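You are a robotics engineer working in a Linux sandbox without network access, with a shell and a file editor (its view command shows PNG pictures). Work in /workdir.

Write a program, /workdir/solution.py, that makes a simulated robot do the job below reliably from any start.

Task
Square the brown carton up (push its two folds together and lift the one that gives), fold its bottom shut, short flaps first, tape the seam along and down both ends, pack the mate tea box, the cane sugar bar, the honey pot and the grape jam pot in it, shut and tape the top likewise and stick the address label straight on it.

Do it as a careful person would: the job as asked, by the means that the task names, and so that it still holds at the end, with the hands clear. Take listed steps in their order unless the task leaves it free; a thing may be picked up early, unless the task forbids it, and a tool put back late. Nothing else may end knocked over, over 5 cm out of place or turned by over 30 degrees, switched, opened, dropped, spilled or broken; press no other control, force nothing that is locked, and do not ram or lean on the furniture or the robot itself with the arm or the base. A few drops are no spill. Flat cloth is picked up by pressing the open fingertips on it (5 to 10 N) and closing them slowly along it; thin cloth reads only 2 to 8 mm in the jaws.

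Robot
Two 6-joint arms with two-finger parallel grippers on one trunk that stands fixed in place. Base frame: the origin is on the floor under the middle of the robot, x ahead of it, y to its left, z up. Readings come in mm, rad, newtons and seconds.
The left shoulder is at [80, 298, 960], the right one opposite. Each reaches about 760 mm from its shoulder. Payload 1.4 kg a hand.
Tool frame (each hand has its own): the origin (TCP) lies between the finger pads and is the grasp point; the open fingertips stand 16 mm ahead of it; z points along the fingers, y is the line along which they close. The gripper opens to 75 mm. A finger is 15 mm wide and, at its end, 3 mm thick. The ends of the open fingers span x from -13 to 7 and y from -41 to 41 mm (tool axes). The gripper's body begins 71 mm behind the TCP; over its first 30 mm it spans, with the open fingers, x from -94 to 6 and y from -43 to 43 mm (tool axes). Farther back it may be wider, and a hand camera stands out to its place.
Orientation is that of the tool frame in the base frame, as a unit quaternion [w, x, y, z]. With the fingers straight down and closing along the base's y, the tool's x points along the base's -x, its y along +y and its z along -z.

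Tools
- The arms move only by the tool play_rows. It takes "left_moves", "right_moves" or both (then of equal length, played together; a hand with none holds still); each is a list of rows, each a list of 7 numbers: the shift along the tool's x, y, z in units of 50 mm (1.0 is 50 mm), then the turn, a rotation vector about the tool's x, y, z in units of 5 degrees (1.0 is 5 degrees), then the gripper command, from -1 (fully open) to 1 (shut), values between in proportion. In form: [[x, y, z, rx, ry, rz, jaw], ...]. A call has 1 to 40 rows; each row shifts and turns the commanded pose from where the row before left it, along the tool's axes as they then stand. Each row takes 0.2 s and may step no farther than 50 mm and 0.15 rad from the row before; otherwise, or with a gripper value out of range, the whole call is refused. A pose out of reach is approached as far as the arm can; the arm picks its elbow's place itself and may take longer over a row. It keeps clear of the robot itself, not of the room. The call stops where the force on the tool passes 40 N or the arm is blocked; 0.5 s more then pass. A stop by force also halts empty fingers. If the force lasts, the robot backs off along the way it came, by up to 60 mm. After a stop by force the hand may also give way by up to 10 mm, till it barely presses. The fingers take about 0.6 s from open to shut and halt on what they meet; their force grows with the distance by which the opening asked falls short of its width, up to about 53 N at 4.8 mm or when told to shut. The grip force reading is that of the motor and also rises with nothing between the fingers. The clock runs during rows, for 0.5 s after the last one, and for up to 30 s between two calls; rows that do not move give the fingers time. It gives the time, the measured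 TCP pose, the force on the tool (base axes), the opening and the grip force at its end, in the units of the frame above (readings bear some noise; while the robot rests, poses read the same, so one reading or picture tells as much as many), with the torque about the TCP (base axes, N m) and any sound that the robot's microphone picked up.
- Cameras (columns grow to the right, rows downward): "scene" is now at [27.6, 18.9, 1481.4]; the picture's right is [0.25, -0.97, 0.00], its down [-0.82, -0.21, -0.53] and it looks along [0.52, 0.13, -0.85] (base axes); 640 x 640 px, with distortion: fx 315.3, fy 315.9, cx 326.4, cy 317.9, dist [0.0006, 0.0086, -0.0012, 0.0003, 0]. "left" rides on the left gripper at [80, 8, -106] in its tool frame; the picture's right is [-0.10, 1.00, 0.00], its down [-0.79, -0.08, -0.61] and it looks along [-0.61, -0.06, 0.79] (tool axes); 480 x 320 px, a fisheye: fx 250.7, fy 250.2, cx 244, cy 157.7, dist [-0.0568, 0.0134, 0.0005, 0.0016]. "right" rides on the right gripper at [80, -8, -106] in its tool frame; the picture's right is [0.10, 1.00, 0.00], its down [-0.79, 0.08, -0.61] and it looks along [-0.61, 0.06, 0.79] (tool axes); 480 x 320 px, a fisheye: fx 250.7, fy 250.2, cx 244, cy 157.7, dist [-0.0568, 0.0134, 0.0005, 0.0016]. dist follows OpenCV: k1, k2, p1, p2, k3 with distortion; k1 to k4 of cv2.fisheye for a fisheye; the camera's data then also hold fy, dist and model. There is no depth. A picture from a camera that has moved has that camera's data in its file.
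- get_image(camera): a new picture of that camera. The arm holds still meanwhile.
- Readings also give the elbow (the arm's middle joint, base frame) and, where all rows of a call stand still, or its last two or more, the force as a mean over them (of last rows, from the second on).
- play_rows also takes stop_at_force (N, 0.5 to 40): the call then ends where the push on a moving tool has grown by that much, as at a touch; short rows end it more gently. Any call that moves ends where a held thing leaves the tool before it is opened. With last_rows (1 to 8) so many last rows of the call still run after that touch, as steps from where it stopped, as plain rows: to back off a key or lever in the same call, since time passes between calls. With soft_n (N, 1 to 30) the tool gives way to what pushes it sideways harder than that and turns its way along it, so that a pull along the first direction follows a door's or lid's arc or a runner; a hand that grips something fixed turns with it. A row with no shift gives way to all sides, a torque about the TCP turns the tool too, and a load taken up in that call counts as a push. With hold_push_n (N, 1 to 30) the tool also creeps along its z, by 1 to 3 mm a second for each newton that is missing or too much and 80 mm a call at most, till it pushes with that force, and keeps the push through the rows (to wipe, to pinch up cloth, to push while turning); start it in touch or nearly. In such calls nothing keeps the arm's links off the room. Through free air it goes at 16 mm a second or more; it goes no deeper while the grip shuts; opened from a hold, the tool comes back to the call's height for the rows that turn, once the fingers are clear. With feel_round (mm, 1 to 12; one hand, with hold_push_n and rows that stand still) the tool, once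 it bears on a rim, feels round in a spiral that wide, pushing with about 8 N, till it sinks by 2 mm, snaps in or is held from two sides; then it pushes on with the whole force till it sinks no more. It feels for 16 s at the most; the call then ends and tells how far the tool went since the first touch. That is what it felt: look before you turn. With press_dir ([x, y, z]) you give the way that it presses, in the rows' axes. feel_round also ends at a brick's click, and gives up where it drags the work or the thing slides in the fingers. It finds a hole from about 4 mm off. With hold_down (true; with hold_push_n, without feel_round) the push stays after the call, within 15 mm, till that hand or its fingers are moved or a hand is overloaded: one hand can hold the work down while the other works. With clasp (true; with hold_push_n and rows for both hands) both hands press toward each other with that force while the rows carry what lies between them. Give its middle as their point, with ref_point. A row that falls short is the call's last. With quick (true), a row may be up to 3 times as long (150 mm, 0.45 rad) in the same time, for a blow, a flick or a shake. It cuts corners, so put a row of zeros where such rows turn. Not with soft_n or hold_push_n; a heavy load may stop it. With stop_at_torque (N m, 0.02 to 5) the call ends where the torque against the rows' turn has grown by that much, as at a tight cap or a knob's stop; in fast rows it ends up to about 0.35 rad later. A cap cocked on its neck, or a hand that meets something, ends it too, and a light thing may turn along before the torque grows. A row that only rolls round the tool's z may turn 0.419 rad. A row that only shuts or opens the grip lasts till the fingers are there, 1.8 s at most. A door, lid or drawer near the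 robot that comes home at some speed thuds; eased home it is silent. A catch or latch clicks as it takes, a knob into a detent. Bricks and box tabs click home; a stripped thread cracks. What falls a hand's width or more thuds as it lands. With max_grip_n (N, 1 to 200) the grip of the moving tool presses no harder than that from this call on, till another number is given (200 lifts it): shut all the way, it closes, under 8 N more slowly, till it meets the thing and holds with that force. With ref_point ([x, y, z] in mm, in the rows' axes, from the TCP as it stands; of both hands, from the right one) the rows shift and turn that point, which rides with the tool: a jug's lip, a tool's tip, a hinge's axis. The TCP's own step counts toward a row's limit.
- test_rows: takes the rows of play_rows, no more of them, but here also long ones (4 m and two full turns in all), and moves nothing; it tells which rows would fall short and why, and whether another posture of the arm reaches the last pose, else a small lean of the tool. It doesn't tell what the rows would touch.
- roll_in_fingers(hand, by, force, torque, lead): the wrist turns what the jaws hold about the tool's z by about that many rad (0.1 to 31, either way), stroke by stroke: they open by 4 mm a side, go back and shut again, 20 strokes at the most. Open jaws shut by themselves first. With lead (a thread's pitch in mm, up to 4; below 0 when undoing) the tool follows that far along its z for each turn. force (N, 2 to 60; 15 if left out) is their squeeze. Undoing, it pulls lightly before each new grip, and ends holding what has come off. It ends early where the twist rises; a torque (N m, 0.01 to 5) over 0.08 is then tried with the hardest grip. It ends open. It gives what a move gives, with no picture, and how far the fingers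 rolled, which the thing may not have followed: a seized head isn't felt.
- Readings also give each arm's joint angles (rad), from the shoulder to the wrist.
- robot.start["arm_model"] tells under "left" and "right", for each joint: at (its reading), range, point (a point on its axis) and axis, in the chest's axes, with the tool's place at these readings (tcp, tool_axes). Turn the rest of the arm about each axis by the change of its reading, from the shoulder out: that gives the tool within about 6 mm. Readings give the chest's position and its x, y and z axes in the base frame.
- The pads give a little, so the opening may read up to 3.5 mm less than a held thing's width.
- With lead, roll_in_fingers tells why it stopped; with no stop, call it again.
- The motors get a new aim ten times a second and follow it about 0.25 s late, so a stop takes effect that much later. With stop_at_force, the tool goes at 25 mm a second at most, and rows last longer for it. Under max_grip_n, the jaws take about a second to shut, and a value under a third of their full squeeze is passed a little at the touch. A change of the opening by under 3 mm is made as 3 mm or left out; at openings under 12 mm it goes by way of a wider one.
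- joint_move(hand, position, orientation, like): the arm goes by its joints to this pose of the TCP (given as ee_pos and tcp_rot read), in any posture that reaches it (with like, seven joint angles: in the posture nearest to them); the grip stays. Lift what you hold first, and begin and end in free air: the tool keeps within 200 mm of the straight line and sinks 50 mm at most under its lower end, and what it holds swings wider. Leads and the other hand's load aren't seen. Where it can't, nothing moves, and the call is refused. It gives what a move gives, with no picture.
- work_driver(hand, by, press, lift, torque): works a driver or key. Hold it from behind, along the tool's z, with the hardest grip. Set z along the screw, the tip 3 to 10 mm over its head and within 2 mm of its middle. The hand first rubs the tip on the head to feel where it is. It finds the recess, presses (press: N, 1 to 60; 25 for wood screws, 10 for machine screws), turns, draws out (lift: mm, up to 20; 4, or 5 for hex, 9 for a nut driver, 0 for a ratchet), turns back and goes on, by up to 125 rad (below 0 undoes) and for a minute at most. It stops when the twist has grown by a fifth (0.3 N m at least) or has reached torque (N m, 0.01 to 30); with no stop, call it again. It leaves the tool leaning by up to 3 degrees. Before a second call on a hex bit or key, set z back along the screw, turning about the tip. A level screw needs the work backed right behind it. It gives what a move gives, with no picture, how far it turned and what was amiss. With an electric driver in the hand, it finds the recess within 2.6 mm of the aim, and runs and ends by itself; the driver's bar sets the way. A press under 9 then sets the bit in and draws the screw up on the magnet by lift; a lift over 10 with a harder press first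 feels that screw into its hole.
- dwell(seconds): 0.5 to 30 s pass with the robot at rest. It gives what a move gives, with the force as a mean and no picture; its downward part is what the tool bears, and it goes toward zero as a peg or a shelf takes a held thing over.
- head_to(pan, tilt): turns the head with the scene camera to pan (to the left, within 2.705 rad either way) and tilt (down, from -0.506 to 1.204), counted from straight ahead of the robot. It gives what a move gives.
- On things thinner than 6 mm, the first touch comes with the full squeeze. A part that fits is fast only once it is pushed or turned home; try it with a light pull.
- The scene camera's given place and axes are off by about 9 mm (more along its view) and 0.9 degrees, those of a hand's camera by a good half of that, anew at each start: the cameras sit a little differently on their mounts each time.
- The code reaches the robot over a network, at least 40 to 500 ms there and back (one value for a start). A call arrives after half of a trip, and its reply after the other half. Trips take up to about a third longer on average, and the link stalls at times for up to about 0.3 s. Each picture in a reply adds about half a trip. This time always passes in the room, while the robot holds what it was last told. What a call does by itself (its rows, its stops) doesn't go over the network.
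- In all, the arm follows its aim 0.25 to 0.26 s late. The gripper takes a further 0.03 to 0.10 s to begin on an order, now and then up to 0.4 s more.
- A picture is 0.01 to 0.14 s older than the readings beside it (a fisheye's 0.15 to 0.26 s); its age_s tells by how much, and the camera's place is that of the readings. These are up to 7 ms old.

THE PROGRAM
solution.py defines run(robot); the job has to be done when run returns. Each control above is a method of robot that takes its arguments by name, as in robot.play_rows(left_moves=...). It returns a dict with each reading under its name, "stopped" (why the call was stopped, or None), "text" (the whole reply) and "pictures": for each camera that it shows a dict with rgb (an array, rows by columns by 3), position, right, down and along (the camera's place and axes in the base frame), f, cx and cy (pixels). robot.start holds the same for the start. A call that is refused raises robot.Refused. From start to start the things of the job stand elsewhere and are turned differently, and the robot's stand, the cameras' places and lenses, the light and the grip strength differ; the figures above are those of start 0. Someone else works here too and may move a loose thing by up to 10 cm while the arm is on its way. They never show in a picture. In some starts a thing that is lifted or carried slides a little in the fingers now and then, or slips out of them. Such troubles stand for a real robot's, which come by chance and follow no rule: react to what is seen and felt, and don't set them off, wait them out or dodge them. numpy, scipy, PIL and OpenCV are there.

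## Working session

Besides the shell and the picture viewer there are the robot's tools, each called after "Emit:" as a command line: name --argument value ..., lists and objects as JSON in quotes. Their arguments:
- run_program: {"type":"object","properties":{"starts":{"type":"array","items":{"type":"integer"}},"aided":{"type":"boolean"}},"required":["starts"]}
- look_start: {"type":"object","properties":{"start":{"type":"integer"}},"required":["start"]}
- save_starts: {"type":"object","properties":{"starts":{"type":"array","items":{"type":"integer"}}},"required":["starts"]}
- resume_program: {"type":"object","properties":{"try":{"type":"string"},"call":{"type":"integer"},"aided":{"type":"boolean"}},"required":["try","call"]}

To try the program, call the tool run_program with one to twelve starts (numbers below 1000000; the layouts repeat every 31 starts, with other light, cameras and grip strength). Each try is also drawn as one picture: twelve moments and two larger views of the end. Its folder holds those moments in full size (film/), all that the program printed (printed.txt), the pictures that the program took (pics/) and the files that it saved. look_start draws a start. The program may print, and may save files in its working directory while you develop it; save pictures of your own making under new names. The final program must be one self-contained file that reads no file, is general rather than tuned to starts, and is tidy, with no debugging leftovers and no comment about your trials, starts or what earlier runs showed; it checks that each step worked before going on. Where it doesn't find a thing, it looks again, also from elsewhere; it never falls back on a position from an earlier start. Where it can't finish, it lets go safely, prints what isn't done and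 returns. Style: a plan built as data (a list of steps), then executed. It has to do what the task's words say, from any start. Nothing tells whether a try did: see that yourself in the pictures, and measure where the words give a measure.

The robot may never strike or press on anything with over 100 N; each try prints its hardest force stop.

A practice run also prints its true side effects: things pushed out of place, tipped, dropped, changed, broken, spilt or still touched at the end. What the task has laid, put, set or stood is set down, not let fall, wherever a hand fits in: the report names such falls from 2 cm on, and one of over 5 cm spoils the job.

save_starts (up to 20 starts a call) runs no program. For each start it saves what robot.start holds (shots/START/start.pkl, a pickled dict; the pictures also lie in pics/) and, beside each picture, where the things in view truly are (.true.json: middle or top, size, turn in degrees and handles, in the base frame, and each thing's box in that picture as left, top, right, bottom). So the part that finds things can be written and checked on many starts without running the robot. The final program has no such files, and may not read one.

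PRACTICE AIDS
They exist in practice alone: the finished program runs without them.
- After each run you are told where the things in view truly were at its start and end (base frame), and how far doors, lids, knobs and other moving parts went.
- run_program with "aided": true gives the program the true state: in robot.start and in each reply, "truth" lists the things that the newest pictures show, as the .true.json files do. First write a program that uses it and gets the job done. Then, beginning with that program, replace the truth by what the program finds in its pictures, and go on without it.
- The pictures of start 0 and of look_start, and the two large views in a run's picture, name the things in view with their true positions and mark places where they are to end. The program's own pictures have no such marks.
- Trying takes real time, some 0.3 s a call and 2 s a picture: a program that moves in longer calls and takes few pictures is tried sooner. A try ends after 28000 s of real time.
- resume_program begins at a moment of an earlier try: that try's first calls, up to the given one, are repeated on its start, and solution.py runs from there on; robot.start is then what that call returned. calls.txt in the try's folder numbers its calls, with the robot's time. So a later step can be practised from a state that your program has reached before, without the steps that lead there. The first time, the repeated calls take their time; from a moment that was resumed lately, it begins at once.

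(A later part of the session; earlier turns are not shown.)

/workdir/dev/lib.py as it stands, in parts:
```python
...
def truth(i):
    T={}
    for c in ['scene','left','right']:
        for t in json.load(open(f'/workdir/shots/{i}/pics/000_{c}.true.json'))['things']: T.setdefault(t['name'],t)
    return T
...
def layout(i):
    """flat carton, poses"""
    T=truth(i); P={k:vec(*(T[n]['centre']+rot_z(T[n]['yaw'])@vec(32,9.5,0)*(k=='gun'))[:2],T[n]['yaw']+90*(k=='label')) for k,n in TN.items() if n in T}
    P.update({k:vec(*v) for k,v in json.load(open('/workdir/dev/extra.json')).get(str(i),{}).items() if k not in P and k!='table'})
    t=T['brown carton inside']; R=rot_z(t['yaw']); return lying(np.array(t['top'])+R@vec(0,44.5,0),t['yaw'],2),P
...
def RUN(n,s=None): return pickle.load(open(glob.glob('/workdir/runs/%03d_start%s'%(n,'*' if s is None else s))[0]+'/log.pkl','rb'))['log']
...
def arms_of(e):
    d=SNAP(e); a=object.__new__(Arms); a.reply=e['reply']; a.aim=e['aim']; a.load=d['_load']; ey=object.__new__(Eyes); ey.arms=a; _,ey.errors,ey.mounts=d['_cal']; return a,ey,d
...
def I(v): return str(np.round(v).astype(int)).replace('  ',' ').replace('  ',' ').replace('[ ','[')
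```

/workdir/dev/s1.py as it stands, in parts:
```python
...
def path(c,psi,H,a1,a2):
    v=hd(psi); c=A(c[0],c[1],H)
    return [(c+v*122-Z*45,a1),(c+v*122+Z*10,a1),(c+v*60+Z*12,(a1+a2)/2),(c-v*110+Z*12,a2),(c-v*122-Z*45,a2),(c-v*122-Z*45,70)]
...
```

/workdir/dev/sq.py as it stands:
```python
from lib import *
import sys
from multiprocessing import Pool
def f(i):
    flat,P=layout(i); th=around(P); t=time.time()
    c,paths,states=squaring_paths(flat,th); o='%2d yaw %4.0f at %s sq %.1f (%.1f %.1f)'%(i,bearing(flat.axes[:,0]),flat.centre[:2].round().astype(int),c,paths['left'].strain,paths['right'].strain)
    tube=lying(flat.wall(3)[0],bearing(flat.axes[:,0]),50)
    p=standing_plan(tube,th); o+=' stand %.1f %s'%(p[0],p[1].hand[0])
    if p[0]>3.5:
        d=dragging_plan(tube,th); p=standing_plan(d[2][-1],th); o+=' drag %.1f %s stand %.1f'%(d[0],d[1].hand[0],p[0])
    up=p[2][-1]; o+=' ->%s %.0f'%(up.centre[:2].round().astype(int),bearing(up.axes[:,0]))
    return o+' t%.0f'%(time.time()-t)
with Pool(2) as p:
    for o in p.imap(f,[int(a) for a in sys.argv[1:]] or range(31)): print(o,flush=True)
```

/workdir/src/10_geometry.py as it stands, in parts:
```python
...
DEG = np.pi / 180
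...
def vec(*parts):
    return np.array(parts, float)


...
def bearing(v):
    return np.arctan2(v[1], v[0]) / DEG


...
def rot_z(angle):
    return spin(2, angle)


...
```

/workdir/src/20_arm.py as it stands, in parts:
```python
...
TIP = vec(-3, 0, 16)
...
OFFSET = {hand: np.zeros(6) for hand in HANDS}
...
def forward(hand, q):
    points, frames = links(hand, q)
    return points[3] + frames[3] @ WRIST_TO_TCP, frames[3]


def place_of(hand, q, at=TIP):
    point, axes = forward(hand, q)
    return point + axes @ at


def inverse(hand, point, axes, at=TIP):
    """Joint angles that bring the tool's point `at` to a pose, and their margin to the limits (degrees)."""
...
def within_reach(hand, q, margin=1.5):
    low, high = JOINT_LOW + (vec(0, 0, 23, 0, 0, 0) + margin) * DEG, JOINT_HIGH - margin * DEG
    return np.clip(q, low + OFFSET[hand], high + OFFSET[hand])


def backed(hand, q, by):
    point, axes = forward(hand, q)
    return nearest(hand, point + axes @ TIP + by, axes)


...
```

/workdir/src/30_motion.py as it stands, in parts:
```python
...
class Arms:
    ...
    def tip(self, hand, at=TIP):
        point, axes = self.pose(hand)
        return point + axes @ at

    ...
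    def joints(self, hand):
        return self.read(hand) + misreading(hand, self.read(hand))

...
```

View /workdir/v/a.png

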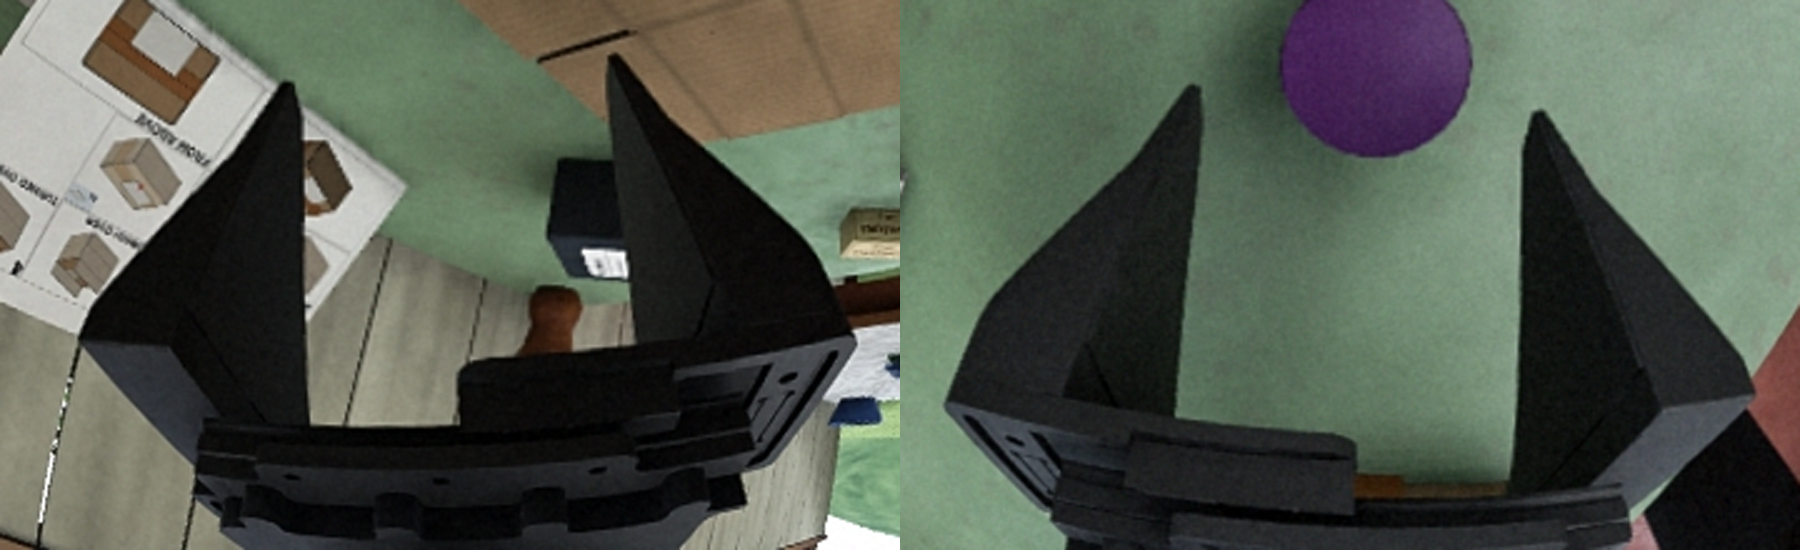

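```bash
cd /workdir; cat /tmp/sq.py /tmp/sq2.py; python3 /tmp/sq2.py 103 | cut -c1-250
```

```text
import sys; sys.path.insert(0,'/workdir/dev')
from lib import *
def show(n,s,a0,a1):
    L=RUN(n,s); print('---',n,s)
    flat=None
    for e in L:
        if a0<=e['n']<=a1 and e['name']=='play_rows' and 'square_up' in e['where']+['square_up']*('squeeze' in e['where'] or 'touch_table' in e['where']):
            a,ey,d=arms_of(e); c=d['carton']; yaw=bearing(c.axes[:,0]); R=rot_z(yaw); o=c.wall(3)[0]*vec(1,1,0)+Z*TABLE
            s_='#%d'%e['n']
            for h in HANDS:
                p,A=a.pose(h); s_+=' | %s%s F%s M%s z%s x%s'%(h[0],((a.tip(h)-o)@R).round(1),I(a.push(h)@R),I(np.array(e['reply'][h+'_ft_force'])@R),I(A[:,2]@R*57.3),I(A[:,0]@R*10))
            print(s_.replace('  ',' ').replace('  ',' '),e['where'][-4:-2])
for arg in sys.argv[1:]:
    show(*map(int,arg.split(',')))
import sys; sys.path.insert(0,'/workdir/dev')
from lib import *
import os
for d in sorted(glob.glob('/workdir/runs/*_start*')):
    n=int(os.path.basename(d)[:3])
    if n<int(sys.argv[1]) or not os.path.exists(d+'/log.pkl'): continue
    try: L=[e for e in pickle.load(open(d+'/log.pkl','rb'))['log'] if e['name']=='play_rows' and 'reply' in e]
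    except Exception as e: continue
    if not L: continue
    tips={h:np.array([POSE(e['reply'],h)[0]+POSE(e['reply'],h)[1]@TIP for e in L]) for h in HANDS}
    span=norm(tips['right']-tips['left']); low=(tips['left'][:,2]<752)&(span<440)
    k=0
    while k<len(L):
        if not(low[k] and tips['right'][k,2]<765 and span[k]>350): k+=1; continue
        j=k
        while j<len(L) and low[j]: j+=1
        g=L[k:j]; al=unit((tips['right'][k]-tips['left'][k])*vec(1,1,0)); z=tips['right'][k:j,2]
        F=np.array([np.array(e['reply']['right_ft_force'])@al for e in g]); A={h:POSE(g[0]['reply'],h)[1] for h in HANDS}
        lean={h:np.arcsin(abs(A[h][2,0]))/DEG for h in HANDS}; tilt={h:np.arcsin(abs(A[h][:,2]@al))/DEG for h in HANDS}
        print(os.path.basename(d),'#%d'%g[0]['n'],'lean %d/%d tilt %d/%d'%(lean['left'],lean['right'],tilt['left'],tilt['right']),'z0 %.0f'%z[0],' '.join('%.0f,%.0f,%.0f'%(zz-z[0],f,s-370) for zz,f,s in list(zip(z,F,span[k:j]))[:17] if 320<s<392))
        k=j
103_start0 #93 lean 3/1 tilt 35/27 z0 737 11,2,9 4,2,7 5,4,-3 58,7,-3 60,8,-4 61,9,-5 63,6,-11 106,6,-26
103_start10 #69 lean 18/0 tilt 32/30 z0 742 4,0,4 7,0,1 11,3,-7 61,5,-9 63,8,-11 65,9,-13 66,11,-17 106,3,-32 136,0,-49
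103_start13 #110 lean 1/32 tilt 29/19 z0 749 9,-1,8 4,-1,6 3,6,0 57,8,1 59,10,-1 59,11,-2 60,12,-4 62,16,-5 60,15,-7 61,14,-9 57,0,15 60,-1,2 60,0,2
103_start13 #139 lean 1/33 tilt 29/29 z0 764 -9,1,6 -8,5,-0 42,9,1 41,9,-1 44,10,-3 44,11,-6 46,12,-12 92,2,-25 114,4,-43 119,-1,-38
103_start17 #113 lean 2/29 tilt 35/30 z0 750 3,-1,2 7,1,2 9,5,-3 130,-1,-49 131,0,19
103_start17 #139 lean 2/29 tilt 34/30 z0 749 7,1,4 9,0,3 19,1,-39 18,-0,-37 18,0,-37
103_start17 #159 lean 2/29 tilt 35/30 z0 749 3,1,6 3,2,-3 56,7,-4 57,8,-5 58,10,-7 60,11,-8 61,14,-10 61,15,-11 60,16,-13 61,19,-14 61,21,-16 59,2,-1 10,-0,11
103_start17 #185 lean 2/29 tilt 34/30 z0 749 10,1,3 9,4,-3 134,-0,-48 131,-1,18
103_start17 #209 lean 2/29 tilt 34/30 z0 749 6,-1,6 12,5,-3 134,-1,-48 132,-2,20
105_start0 #112 lean 2/1 tilt 35/26 z0 736 10,0,9 5,1,8 7,3,-2 59,6,-3 60,8,-4 61,10,-5 64,10,-13 103,5,-25 148,-0,-49
105_start10 #70 lean 17/0 tilt 22/30 z0 742 5,0,-1 8,4,-9 60,6,-11 63,8,-12 63,10,-13 64,10,-17 70,12,-25 106,5,-33 133,-1,-49 128,-0,14
105_start12 #112 lean 6/9 tilt 31/18 z0 743 4,1,9 6,1,6 9,5,-4 59,7,-5 63,8,-6 65,11,-7 65,10,-10 70,11,-18 103,3,-23 135,5,-46
105_start17 #113 lean 2/13 tilt 34/30 z0 746 3,-1,3 7,0,2 10,4,-3 133,0,17
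105_start17 #147 lean 3/7 tilt 34/30 z0 745 7,-2,4 9,5,-3 66,0,-43 137,-0,-49
105_start17 #171 lean 2/7 tilt 34/30 z0 745 3,1,5 5,1,4 8,4,-4 61,8,-4 62,4,-5 64,11,-7 64,11,-9 67,11,-16 105,4,-27 132,3,-48
105_start2 #90 lean 30/4 tilt 23/19 z0 744 2,1,8 7,2,6 17,2,-43 16,-0,-41 16,0,-41
105_start2 #118 lean 7/5 tilt 33/9 z0 742 11,-3,6 8,0,3 7,6,-6 60,9,-7 64,4,-8 64,11,-9 65,8,-10 64,14,-11 65,17,-12 63,16,-14 66,17,-15 65,18,-16 61,2,-4 7,2,11
105_start2 #145 lean 7/5 tilt 22/9 z0 743 0,-2,7 4,-2,4 7,6,-7 58,7,-7 61,6,-9 62,10,-10 63,10,-11 64,9,-19 99,6,-24 132,2,-47
105_start22 #118 lean 5/3 tilt 33/29 z0 740 7,1,6 10,4,-4 64,7,-5 66,8,-7 67,10,-8 67,10,-10 72,10,-19 109,4,-29 131,0,17
105_start28 #159 lean 0/7 tilt 30/30 z0 745 6,1,5 11,3,-3 67,1,-48 133,0,-48 132,-1,18
105_start28 #183 lean 0/7 tilt 30/30 z0 744 9,1,5 6,1,5 9,-1,4 11,3,-4 69,-1,-46 135,-0,-49
105_start28 #213 lean 0/7 tilt 30/20 z0 743 6,2,3 8,5,-4 60,6,-5 65,7,-6 65,12,-7 65,12,-8 63,14,-10 67,15,-11 62,20,-12 67,19,-13 66,22,-15 59,1,-1 7,-1,8
105_start28 #238 lean 0/7 tilt 31/21 z0 759 
105_start28 #240 lean 0/7 tilt 30/20 z0 743 7,-0,4 7,1,2 13,-0,2 17,0,-40 17,-0,-39 17,0,-38
105_start4 #140 lean 17/0 tilt 26/29 z0 740 10,1,-2 8,0,-2 5,2,-3 6,4,-8 64,7,-10 65,9,-12 65,10,-13 69,7,-22 109,3,-36
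```

```bash
cd /workdir; python3 - <<'EOF'
import sys; sys.path.insert(0,'/workdir/dev')
from lib import *
T=truth(28); c,P=layout(28); R=rot_z(bearing(c.axes[:,0])); o=np.array(T['brown carton']['centre'])*vec(1,1,0)+Z*740
for k,t in T.items():
    if 'carton' in k or 'wall' in k or 'flap' in k:
        print(k,{a:(((np.array(b)-o)@R).round(1).tolist() if a in('centre','pivot','top') else b) for a,b in t.items() if a not in('name','box')})
EOF
python3 /tmp/sq.py 105,28,155,240 | cut -c1-210
```

```text
brown carton {'centre': [0.0, 0.0, 2.0], 'size': [220.0, 101.0, 4.0], 'yaw': -81.0, 'tilt': 0, 'foot_top_z': [740.0, 743.0]}
brown carton inside {'top': [0.0, -44.6, 78.0], 'size': [208.0, 138.0], 'yaw': -81.0}
brown carton back bottom flap {'centre': [150.0, -88.6, 11.0], 'handles': [[420.0, -130.0, 751.0]], 'moves': 'turns', 'axis': [0.16, -0.99, 0.0], 'pivot': [150.0, -50.1, 11.0], 'now': 0.0, 'shut_open': [90.0, 0.0]}
brown carton front bottom flap {'centre': [0.1, -89.1, 2.0], 'handles': [[385.0, 88.0, 742.0]], 'moves': 'turns', 'axis': [-0.16, 0.99, 0.0], 'pivot': [0.1, -50.6, 2.0], 'now': 0.0, 'shut_open': [90.0, 0.0]}
brown carton left bottom flap {'centre': [-34.7, -84.6, 8.0], 'handles': [[393.0, 65.0, 749.0]], 'moves': 'turns', 'axis': [0.16, -0.99, 0.03], 'pivot': [-34.8, -47.1, 8.0], 'now': 0.0, 'shut_open': [90.0, 0.0]}
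brown carton back wall {'centre': [149.9, 0.6, 11.0], 'moves': 'turns', 'axis': [-0.99, -0.16, 0.0], 'pivot': [260.2, 0.3, 9.0], 'now': 178.0, 'shut_open': [90.0, 0.0]}
brown carton left wall {'centre': [-35.5, -0.5, 8.0], 'moves': 'turns', 'axis': [-0.99, -0.16, 0.0], 'pivot': [39.5, -0.2, 9.0], 'now': 2.0, 'shut_open': [90.0, 0.0]}
brown carton back top flap {'centre': [149.7, 88.7, 11.0], 'handles': [[649.0, -57.0, 751.0]], 'moves': 'turns', 'axis': [-0.16, 0.99, 0.0], 'pivot': [149.9, 51.2, 11.0], 'now': 0.0, 'shut_open': [90.0, 0.0]}
brown carton front top flap {'centre': [-0.1, 89.1, 2.0], 'handles': [[625.0, 91.0, 742.0]], 'moves': 'turns', 'axis': [0.16, -0.99, 0.0], 'pivot': [-0.1, 50.6, 2.0], 'now': 0.0, 'shut_open': [90.0, 0.0]}
brown carton left top flap {'centre': [-35.2, 84.5, 8.0], 'handles': [[616.0, 125.0, 748.0]], 'moves': 'turns', 'axis': [-0.16, 0.99, -0.03], 'pivot': [-35.1, 47.1, 8.0], 'now': 0.0, 'shut_open': [90.0, 0.0]}
--- 105 28
#155 | l[-398.8 79.6 83.5] F[0 0 1] M[0 0 -1] z[-1 9 -56] x[2 -10 -2] | r[277.3 -27.6 83.9] F[0 0 0] M[-1 -6 -1] z[-28 6 -49] x[0 -10 -1] ['travel', 'play']
#156 | l[-125.5 -30.6 74.4] F[0 0 0] M[0 2 -2] z[32 0 -48] x[0 -10 0] | r[277.6 -27.6 84.2] F[0 0 0] M[0 -1 0] z[-28 6 -49] x[0 -10 -1] ['travel', 'play']
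#157 | l[-125.5 -29.9 20.4] F[1 0 -1] M[-1 1 1] z[32 0 -48] x[0 -10 0] | r[278.2 -27.6 21.7] F[0 0 -1] M[0 -3 1] z[-28 6 -49] x[0 -10 -1] ['touch_table', 'play']
#158 | l[-122.5 -29.9 19.2] F[1 0 -1] M[0 0 0] z[32 0 -48] x[0 -10 0] | r[277.8 -29.1 19.4] F[0 0 -1] M[0 0 0] z[-29 6 -49] x[0 -10 -1] ['settle', 'play']
#159 | l[-125.6 -31.8 -0.8] F[1 0 -2] M[0 -1 3] z[31 0 -48] x[0 -10 0] | r[277.4 -30.2 -0.5] F[0 1 -2] M[1 3 3] z[-28 6 -50] x[0 -10 -1] ['touch_table', 'play']
#160 | l[-125.9 -31.6 -0.3] F[0 0 -1] M[0 -1 1] z[31 0 -48] x[0 -10 0] | r[276.5 -31.5 2.1] F[1 0 1] M[2 6 -1] z[-29 5 -49] x[0 -10 -1] ['squeeze', 'play']
#161 | l[-123.8 -32.2 -0.4] F[1 0 -1] M[0 0 0] z[32 0 -48] x[0 -10 0] | r[251.4 -31.4 5.9] F[0 0 0] M[1 -1 0] z[-30 5 -49] x[0 -10 -1] ['squeeze', 'play']
#162 | l[-120.3 -33.2 -0.2] F[5 0 -2] M[-6 -1 1] z[32 0 -47] x[0 -10 0] | r[246.2 -31.2 10.3] F[-4 1 -1] M[3 0 0] z[-30 5 -48] x[0 -10 -1] ['squeeze', 'play']
#163 | l[-107.5 -33.6 2.9] F[2 0 -1] M[0 -1 0] z[34 -1 -46] x[0 -10 0] | r[207. -38.6 66.1] F[1 0 1] M[1 1 -1] z[-32 3 -47] x[0 -10 -1] ['squeeze', 'play']
#164 | l[-100.7 -34.9 5.6] F[2 0 -1] M[-1 1 0] z[35 -1 -45] x[0 -10 0] | r[198.6 -40.8 71.2] F[0 0 0] M[1 5 0] z[-33 3 -46] x[0 -10 -1] ['squeeze', 'play']
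#165 | l[-107.1 -35.5 1.4] F[0 0 0] M[-1 0 -1] z[34 -1 -46] x[0 -10 0] | r[181.3 -37. 107.4] F[1 1 1] M[0 -2 -2] z[-30 4 -49] x[0 -10 -1] ['squeeze', 'play']
#166 | l[-111.4 -35.1 -0.2] F[0 0 0] M[1 0 1] z[34 -1 -46] x[0 -10 0] | r[152.2 -37.6 128.3] F[0 0 0] M[0 0 -1] z[-28 10 -49] x[0 -10 -2] ['squeeze', 'play']
#167 | l[-112.6 -34.6 -0.2] F[-1 0 0] M[0 0 1] z[34 0 -46] x[0 -10 0] | r[122.9 -34.8 140.6] F[0 1 0] M[1 -6 -1] z[-26 11 -50] x[0 -10 -2] ['squeeze', 'play']
#168 | l[-114.2 -33.8 -0. ] F[0 0 -1] M[0 0 0] z[34 0 -46] x[0 -10 0] | r[ 87.7 -35.4 140.8] F[0 1 -1] M[1 -1 0] z[-25 11 -51] x[0 -10 -2] ['squeeze', 'play']
#169 | l[-116.1 -33.8 -0.2] F[0 0 -1] M[0 -1 0] z[33 -1 -47] x[0 -10 0] | r[ 50.7 -36.2 135.7] F[-1 1 -2] M[-1 4 1] z[-23 11 -51] x[0 -10 -2] ['squeeze', 'play']
#170 | l[-120.2 -32.8 -0.5] F[-1 0 -1] M[-1 2 -1] z[33 0 -47] x[0 -10 0] | r[111.4 -29.8 140.4] F[0 0 1] M[-1 2 0] z[-23 12 -51] x[0 -10 -2] ['squeeze', 'play']
#171 | l[-121.3 -32.6 -0.6] F[-1 0 -1] M[0 0 1] z[33 0 -47] x[0 -10 0] | r[168.4 -27.5 133.4] F[0 0 1] M[0 2 0] z[-23 12 -51] x[0 -10 -2] ['squeeze', 'play']
#172 | l[-143. -32.2 7.4] F[-1 0 -1] M[0 1 0] z[32 0 -48] x[0 -10 0] | r[222.1 -28.5 132.5] F[0 0 0] M[-1 -4 -1] z[-25 12 -50] x[0 -10 -2] ['squeeze', 'play']
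#173 | l[-164.2 -33.2 73.9] F[0 0 1] M[0 0 0] z[32 0 -48] x[0 -10 0] | r[235.1 -27.8 203.6] F[0 1 0] M[0 -3 -1] z[-25 12 -50] x[0 -10 -2] ['shift', 'play']
#179 | l[-419.8 -167.2 289.6] F[0 0 1] M[1 1 0] z[-5 14 -55] x[4 -9 -3] | r[276.2 -30.2 86. ] F[0 0 0] M[-2 -8 0] z[-19 7 -54] x[0 -10 -1] ['travel', 'play']
#180 | l[-127.6 -29.6 80.9] F[2 0 -2] M[0 -1 1] z[32 0 -48] x[0 -10 0] | r[275.8 -29.3 86.5] F[0 0 0] M[-1 0 0] z[-19 7 -54] x[0 -10 -1] ['travel', 'play']
#181 | l[-127. -29. 20.4] F[2 0 -2] M[-2 -1 1] z[32 0 -48] x[0 -10 0] | r[277.8 -28.1 20.6] F[0 1 -1] M[-2 -1 2] z[-28 6 -49] x[0 -10 -1] ['touch_table', 'play']
#182 | l[-123. -30.5 18.2] F[1 0 -1] M[-1 -1 -1] z[32 0 -47] x[0 -10 0] | r[277. -29.3 17.4] F[0 1 -1] M[1 1 0] z[-29 6 -49] x[0 -10 -1] ['settle', 'play']
#183 | l[-125.6 -32.9 -1.2] F[1 0 -2] M[-1 -2 4] z[32 0 -48] x[0 -10 0] | r[278.6 -30.5 -1.2] F[0 1 -2] M[0 1 2] z[-28 6 -50] x[0 -10 -1] ['touch_table', 'play']
#184 | l[-126. -32.6 -0.6] F[1 0 -2] M[1 1 1] z[32 0 -48] x[0 -10 0] | r[277.4 -31.5 2.8] F[0 0 1] M[0 4 0] z[-28 5 -49] x[0 -10 -1] ['squeeze', 'play']
#185 | l[-123.8 -33.3 -0.2] F[1 0 -2] M[0 1 0] z[32 0 -48] x[0 -10 0] | r[251.7 -30.7 8.1] F[-1 1 0] M[1 5 0] z[-29 5 -49] x[0 -10 -1] ['squeeze', 'play']
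#186 | l[-126.1 -32.8 -0.5] F[0 0 -2] M[1 1 1] z[32 0 -48] x[0 -10 0] | r[275. -27.7 9.5] F[0 1 -1] M[-1 -2 0] z[-29 6 -49] x[0 -10 -1] ['squeeze', 'play']
#187 | l[-124.5 -33.2 -0.5] F[1 0 -2] M[0 1 1] z[32 0 -48] x[0 -10 0] | r[250.9 -31.6 4.7] F[0 0 0] M[1 3 0] z[-30 5 -49] x[0 -10 -1] ['squeeze', 'play']
#188 | l[-125.7 -32.6 -0.5] F[0 0 -2] M[0 0 0] z[32 0 -48] x[0 -10 0] | r[273.1 -28.1 9.7] F[1 0 0] M[0 1 0] z[-29 6 -49] x[0 -10 -1] ['squeeze', 'play']
#189 | l[-124.4 -33.2 -0.3] F[1 0 -2] M[0 -2 1] z[32 0 -48] x[0 -10 0] | r[249.6 -31.5 7.4] F[0 1 0] M[-1 -4 0] z[-30 5 -49] x[0 -10 -1] ['squeeze', 'play']
#190 | l[-120.8 -32.5 -0.5] F[5 0 -2] M[-4 -2 1] z[32 -1 -48] x[0 -10 0] | r[245.1 -31.6 10. ] F[-4 1 0] M[3 -4 1] z[-30 5 -48] x[0 -10 -1] ['squeeze', 'play']
#191 | l[-109.4 -32.7 2.7] F[2 0 -1] M[0 -1 1] z[34 0 -46] x[0 -10 0] | r[207. -37.8 67.3] F[0 0 0] M[-1 -5 0] z[-32 3 -47] x[0 -10 -1] ['squeeze', 'play']
#192 | l[-100.7 -36.5 4.5] F[2 0 0] M[0 -1 1] z[35 -1 -45] x[0 -10 0] | r[197.4 -39.9 71.4] F[0 0 0] M[0 -2 1] z[-34 3 -46] x[0 -10 -1] ['squeeze', 'play']
#193 | l[-107.3 -33.  3.1] F[1 0 -1] M[0 -2 0] z[34 -1 -46] x[0 -10 0] | r[181.1 -39. 107.7] F[0 1 0] M[0 3 0] z[-30 9 -48] x[0 -10 -2] ['squeeze', 'play']
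#194 | l[-109.1 -33.2 1.9] F[0 0 -1] M[1 3 -1] z[34 -1 -46] x[0 -10 0] | r[152.1 -38.1 124.6] F[1 0 1] M[0 -3 -1] z[-28 10 -49] x[0 -10 -2] ['squeeze', 'play']
#195 | l[-113.9 -32.4 0.1] F[0 0 -1] M[0 1 -2] z[33 0 -47] x[0 -10 0] | r[123. -34.7 138.5] F[0 1 0] M[1 -1 0] z[-26 11 -50] x[0 -10 -2] ['squeeze', 'play']
#196 | l[-113.9 -32.6 -0.3] F[0 0 -1] M[2 1 2] z[33 0 -47] x[0 -10 0] | r[ 86.6 -34.8 139.3] F[0 0 -1] M[0 5 0] z[-24 11 -51] x[0 -10 -2] ['squeeze', 'play']
#197 | l[-113.9 -32.6 -0.2] F[0 0 -1] M[2 0 0] z[33 0 -47] x[0 -10 0] | r[ 49.7 -36. 133.6] F[0 1 -1] M[-1 1 0] z[-23 11 -51] x[0 -10 -2] ['squeeze', 'play']
#198 | l[-118.4 -31.7 -0.4] F[-1 0 -1] M[1 1 1] z[33 0 -47] x[0 -10 0] | r[110.3 -31. 140.6] F[0 0 1] M[0 4 0] z[-23 12 -51] x[0 -10 -2] ['squeeze', 'play']
#199 | l[-121. -30.6 -0.4] F[-1 0 -1] M[1 1 1] z[33 0 -47] x[0 -10 0] | r[166.9 -28.6 134.6] F[0 0 1] M[0 5 0] z[-24 12 -51] x[0 -10 -2] ['squeeze', 'play']
#200 | l[-143.3 -32.4 5.1] F[-1 0 0] M[1 1 -1] z[32 0 -48] x[0 -10 0] | r[223.4 -27.5 131.9] F[0 1 0] M[0 -3 0] z[-25 12 -50] x[0 -10 -2] ['squeeze', 'play']
#201 | l[-164.9 -34.1 69.2] F[-1 0 1] M[0 -1 -1] z[32 -1 -48] x[0 -10 0] | r[237. -25.4 201.5] F[0 1 0] M[2 5 0] z[-25 12 -50] x[0 -10 -2] ['shift', 'play']
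#207 | l[-426.2 -149.9 286.8] F[0 -1 3] M[0 0 0] z[-5 14 -55] x[3 -9 -3] | r[275.4 -30.4 83.7] F[0 0 0] M[0 -2 0] z[-10 7 -56] x[0 -10 -1] ['travel', 'play']
#208 | l[-125.7 -27.1 77.4] F[1 0 -1] M[0 1 0] z[32 0 -48] x[0 -10 0] | r[276.3 -30.5 84.2] F[0 0 0] M[0 2 0] z[-10 7 -56] x[0 -10 -1] ['travel', 'play']
#209 | l[-125.1 -28.5 19.5] F[1 0 -1] M[0 0 0] z[32 0 -48] x[0 -10 0] | r[274.2 -27.9 20. ] F[0 1 0] M[0 2 0] z[-20 7 -53] x[0 -10 -1] ['touch_table', 'play']
#210 | l[-123.2 -28.9 17.7] F[1 0 -1] M[1 -1 0] z[32 0 -48] x[0 -10 0] | r[276.9 -30.3 15.5] F[1 1 0] M[1 6 0] z[-20 6 -53] x[0 -10 -1] ['settle', 'play']
#211 | l[-123.1 -30. 17.5] F[1 0 -1] M[0 0 0] z[32 0 -47] x[0 -10 0] | r[276.7 -31.3 14.1] F[1 1 1] M[0 2 0] z[-20 6 -54] x[0 -10 -1] ['settle', 'play']
#212 | l[-123.1 -30.1 17.4] F[1 0 -1] M[0 0 0] z[32 0 -47] x[0 -10 0] | r[278.3 -30. 19. ] F[1 1 1] M[-1 -3 -1] z[-20 7 -53] x[0 -10 -1] ['settle', 'play']
#213 | l[-126.1 -30.9 -1. ] F[1 0 -3] M[0 1 3] z[31 0 -48] x[0 -10 0] | r[277.2 -30. -1.9] F[0 0 -2] M[-1 -1 2] z[-19 6 -54] x[0 -10 -1] ['touch_table', 'play']
#214 | l[-126. -30.9 -0.6] F[1 0 -2] M[0 -1 0] z[31 0 -48] x[0 -10 0] | r[275.8 -29.8 1.6] F[0 1 0] M[2 6 -1] z[-20 6 -54] x[0 -10 -1] ['squeeze', 'play']
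#215 | l[-123.7 -31.1 -0.4] F[1 0 -2] M[-2 -1 1] z[32 0 -48] x[0 -10 0] | r[250.1 -30.8 3.7] F[0 1 0] M[2 7 -1] z[-21 6 -53] x[0 -10 -1] ['squeeze', 'play']
#216 | l[-121.4 -30.8 -0.1] F[5 0 -2] M[-4 0 0] z[32 0 -48] x[0 -10 0] | r[244.6 -29.6 5.9] F[-4 1 0] M[5 4 -1] z[-21 6 -53] x[0 -10 -1] ['squeeze', 'play']
#217 | l[-121.2 -30.7 -0.2] F[6 0 -3] M[-6 1 6] z[32 0 -47] x[0 -10 0] | r[238.9 -29.7 58.4] F[-5 1 0] M[6 -1 0] z[-19 6 -54] x[0 -10 -1] ['squeeze', 'play']
#218 | l[-120.9 -30.9 -0.1] F[8 0 -3] M[-7 -1 5] z[32 0 -47] x[0 -10 0] | r[236.4 -29.6 62.9] F[-7 0 -1] M[7 -8 1] z[-19 6 -54] x[0 -10 -1] ['squeeze', 'play']
#219 | l[-120.5 -30.7 0.1] F[10 0 -4] M[-11 -1 4] z[33 0 -47] x[0 -10 0] | r[236.3 -28.3 63. ] F[-9 0 -1] M[11 7 2] z[-19 6 -54] x[0 -10 -1] ['squeeze', 'play']
#220 | l[-120.1 -30.8 0.2] F[11 0 -4] M[-12 0 5] z[33 0 -47] x[0 -10 0] | r[235.2 -29.7 62.9] F[-11 1 -2] M[12 0 1] z[-19 6 -54] x[0 -10 -1] ['squeeze', 'play']
#221 | l[-119.5 -31.1 0.2] F[13 0 -5] M[-13 1 6] z[33 0 -47] x[0 -10 0] | r[234.6 -29.8 61.6] F[-13 0 -1] M[14 -2 1] z[-19 6 -54] x[0 -10 -1] ['squeeze', 'play']
#222 | l[-119.2 -31.2 0.1] F[15 0 -5] M[-15 0 5] z[33 0 -47] x[0 -10 0] | r[233.2 -29.1 64.8] F[-15 1 -3] M[15 1 2] z[-20 6 -54] x[0 -10 -1] ['squeeze', 'play']
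#223 | l[-118.9 -31.2 0.3] F[17 0 -6] M[-18 -1 5] z[33 0 -47] x[0 -10 0] | r[233.2 -30.5 60.3] F[-17 -1 -1] M[20 3 2] z[-19 6 -54] x[0 -10 -1] ['squeeze', 'play']
#224 | l[-118.4 -31.1 0.4] F[19 0 -6] M[-19 -2 6] z[33 0 -47] x[0 -10 0] | r[231.6 -30.7 64.7] F[-19 0 -3] M[19 1 2] z[-20 6 -54] x[0 -10 -1] ['squeeze', 'play']
#225 | l[-117.8 -31.2 0.6] F[21 0 -6] M[-21 1 7] z[33 0 -47] x[0 -10 0] | r[230.7 -30.8 64.1] F[-21 0 -3] M[22 5 4] z[-20 6 -53] x[0 -10 -1] ['squeeze', 'play']
#226 | l[-122.2 -30.7 -0.5] F[2 0 -2] M[-2 0 4] z[32 0 -47] x[0 -10 0] | r[241.4 -34. 57.7] F[-2 -1 2] M[1 -4 0] z[-18 6 -54] x[0 -10 -1] ['squeeze', 'play']
#227 | l[-124. -30.3 -1. ] F[0 0 -2] M[0 0 2] z[32 0 -47] x[0 -10 0] | r[255. -29.8 5.6] F[0 0 0] M[-1 -1 0] z[-19 6 -54] x[0 -10 -1] ['squeeze', 'play']
#228 | l[-123.9 -30.3 -1. ] F[0 0 -2] M[2 1 3] z[32 0 -47] x[0 -10 0] | r[273.1 -29.2 3.6] F[0 0 1] M[-2 -5 0] z[-19 7 -54] x[0 -10 -1] ['squeeze', 'play']
#229 | l[-145.3 -30.7 62.9] F[-1 0 2] M[0 0 -1] z[32 0 -48] x[0 -10 0] | r[272.7 -90.7 1. ] F[0 1 0] M[-1 -5 1] z[-23 -9 -52] x[0 -10 2] ['shift', 'play']
#235 | l[-414.9 -161.9 285. ] F[0 -1 4] M[0 0 -1] z[-5 14 -55] x[4 -9 -3] | r[277.5 -27.1 84.3] F[0 1 0] M[-1 -8 -1] z[-10 7 -56] x[0 -10 -1] ['travel', 'play']
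#236 | l[-122.9 -29.1 75. ] F[-1 0 1] M[0 -4 1] z[32 0 -48] x[0 -10 0] | r[278.2 -26.8 84.9] F[0 1 -1] M[0 0 0] z[-10 7 -56] x[0 -10 -1] ['travel', 'play']
#237 | l[-124.6 -29. 17.6] F[0 0 0] M[0 -2 1] z[32 0 -48] x[0 -10 0] | r[274.7 -27.5 18.6] F[0 1 0] M[-1 1 0] z[-19 6 -54] x[0 -10 -1] ['touch_table', 'play']
#238 | l[-123.7 -31. 16.4] F[0 0 0] M[0 0 1] z[32 0 -48] x[0 -10 0] | r[277.5 -28.8 14.2] F[1 1 1] M[-1 -2 0] z[-19 6 -54] x[0 -10 -1] ['settle', 'play']
#239 | l[-123.3 -31.2 16.5] F[0 -1 1] M[-1 -1 0] z[32 0 -48] x[0 -10 0] | r[277.3 -30.5 15.7] F[1 1 2] M[0 8 -2] z[-20 6 -53] x[0 -10 -1] ['settle', 'play']
#240 | l[-125.7 -28.8 -0.8] F[1 0 -2] M[0 -2 4] z[31 0 -48] x[0 -10 0] | r[277.7 -30.3 -2.2] F[0 0 -1] M[-1 -4 3] z[-19 6 -54] x[0 -10 -1] ['touch_table', 'play']
```

```bash
cd /workdir; python3 - <<'EOF'
import sys; sys.path.insert(0,'/workdir/dev')
from lib import *
e=[e for e in RUN(105,28) if e['n']==228][0]; a,ey,d=arms_of(e); h='right'; q=a.joints(h); al=d['carton'].axes[:,0]
print(I(q/DEG),I(OFFSET[h]/DEG),a.tip(h))
for part in (.25,.5,.75,1):
    by=(Z*70+al*15)*part; r=backed(h,q,by); print(I(r/DEG),place_of(h,r)-a.tip(h),by)
p,A=forward(h,q); pt=p+A@TIP+Z*70+al*15
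for _ in range(8):
    r0=inverse(h,pt,A)[0]; r=within_reach(h,r0,3); A=forward(h,r)[1]; print(I(r0/DEG),I(place_of(h,r)-pt))
EOF
```

```text
[3 73 41 63 21 -12] [0 0 0 0 -1 0] [ 549.9 -210.9  743.6]
[3 72 38 67 21 -12] [ 0.9 -3.6 17.5] [ 0.9 -3.6 17.5]
[3 72 35 70 21 -12] [ 1.8 -7.3 35. ] [ 1.8 -7.3 35. ]
[2 72 30 75 21 -13] [  2.7 -10.9  52.5] [  2.7 -10.9  52.5]
[2 82 28 85 21 -13] [-61.1 -16.5  -2.1] [  3.6 -14.6  70. ]
[2 75 21 82 21 -13] [-28 -1 -25]
[2 80 14 91 21 -13] [-57 -2 -57]
[2 81 14 97 21 -13] [-63 -2 -69]
[2 82 14 99 21 -13] [-64 -2 -71]
[2 82 14 99 21 -13] [-65 -2 -72]
[2 82 14 99 21 -13] [-65 -2 -72]
[2 82 14 99 21 -13] [-65 -2 -72]
[2 82 14 99 21 -13] [-65 -2 -72]
```

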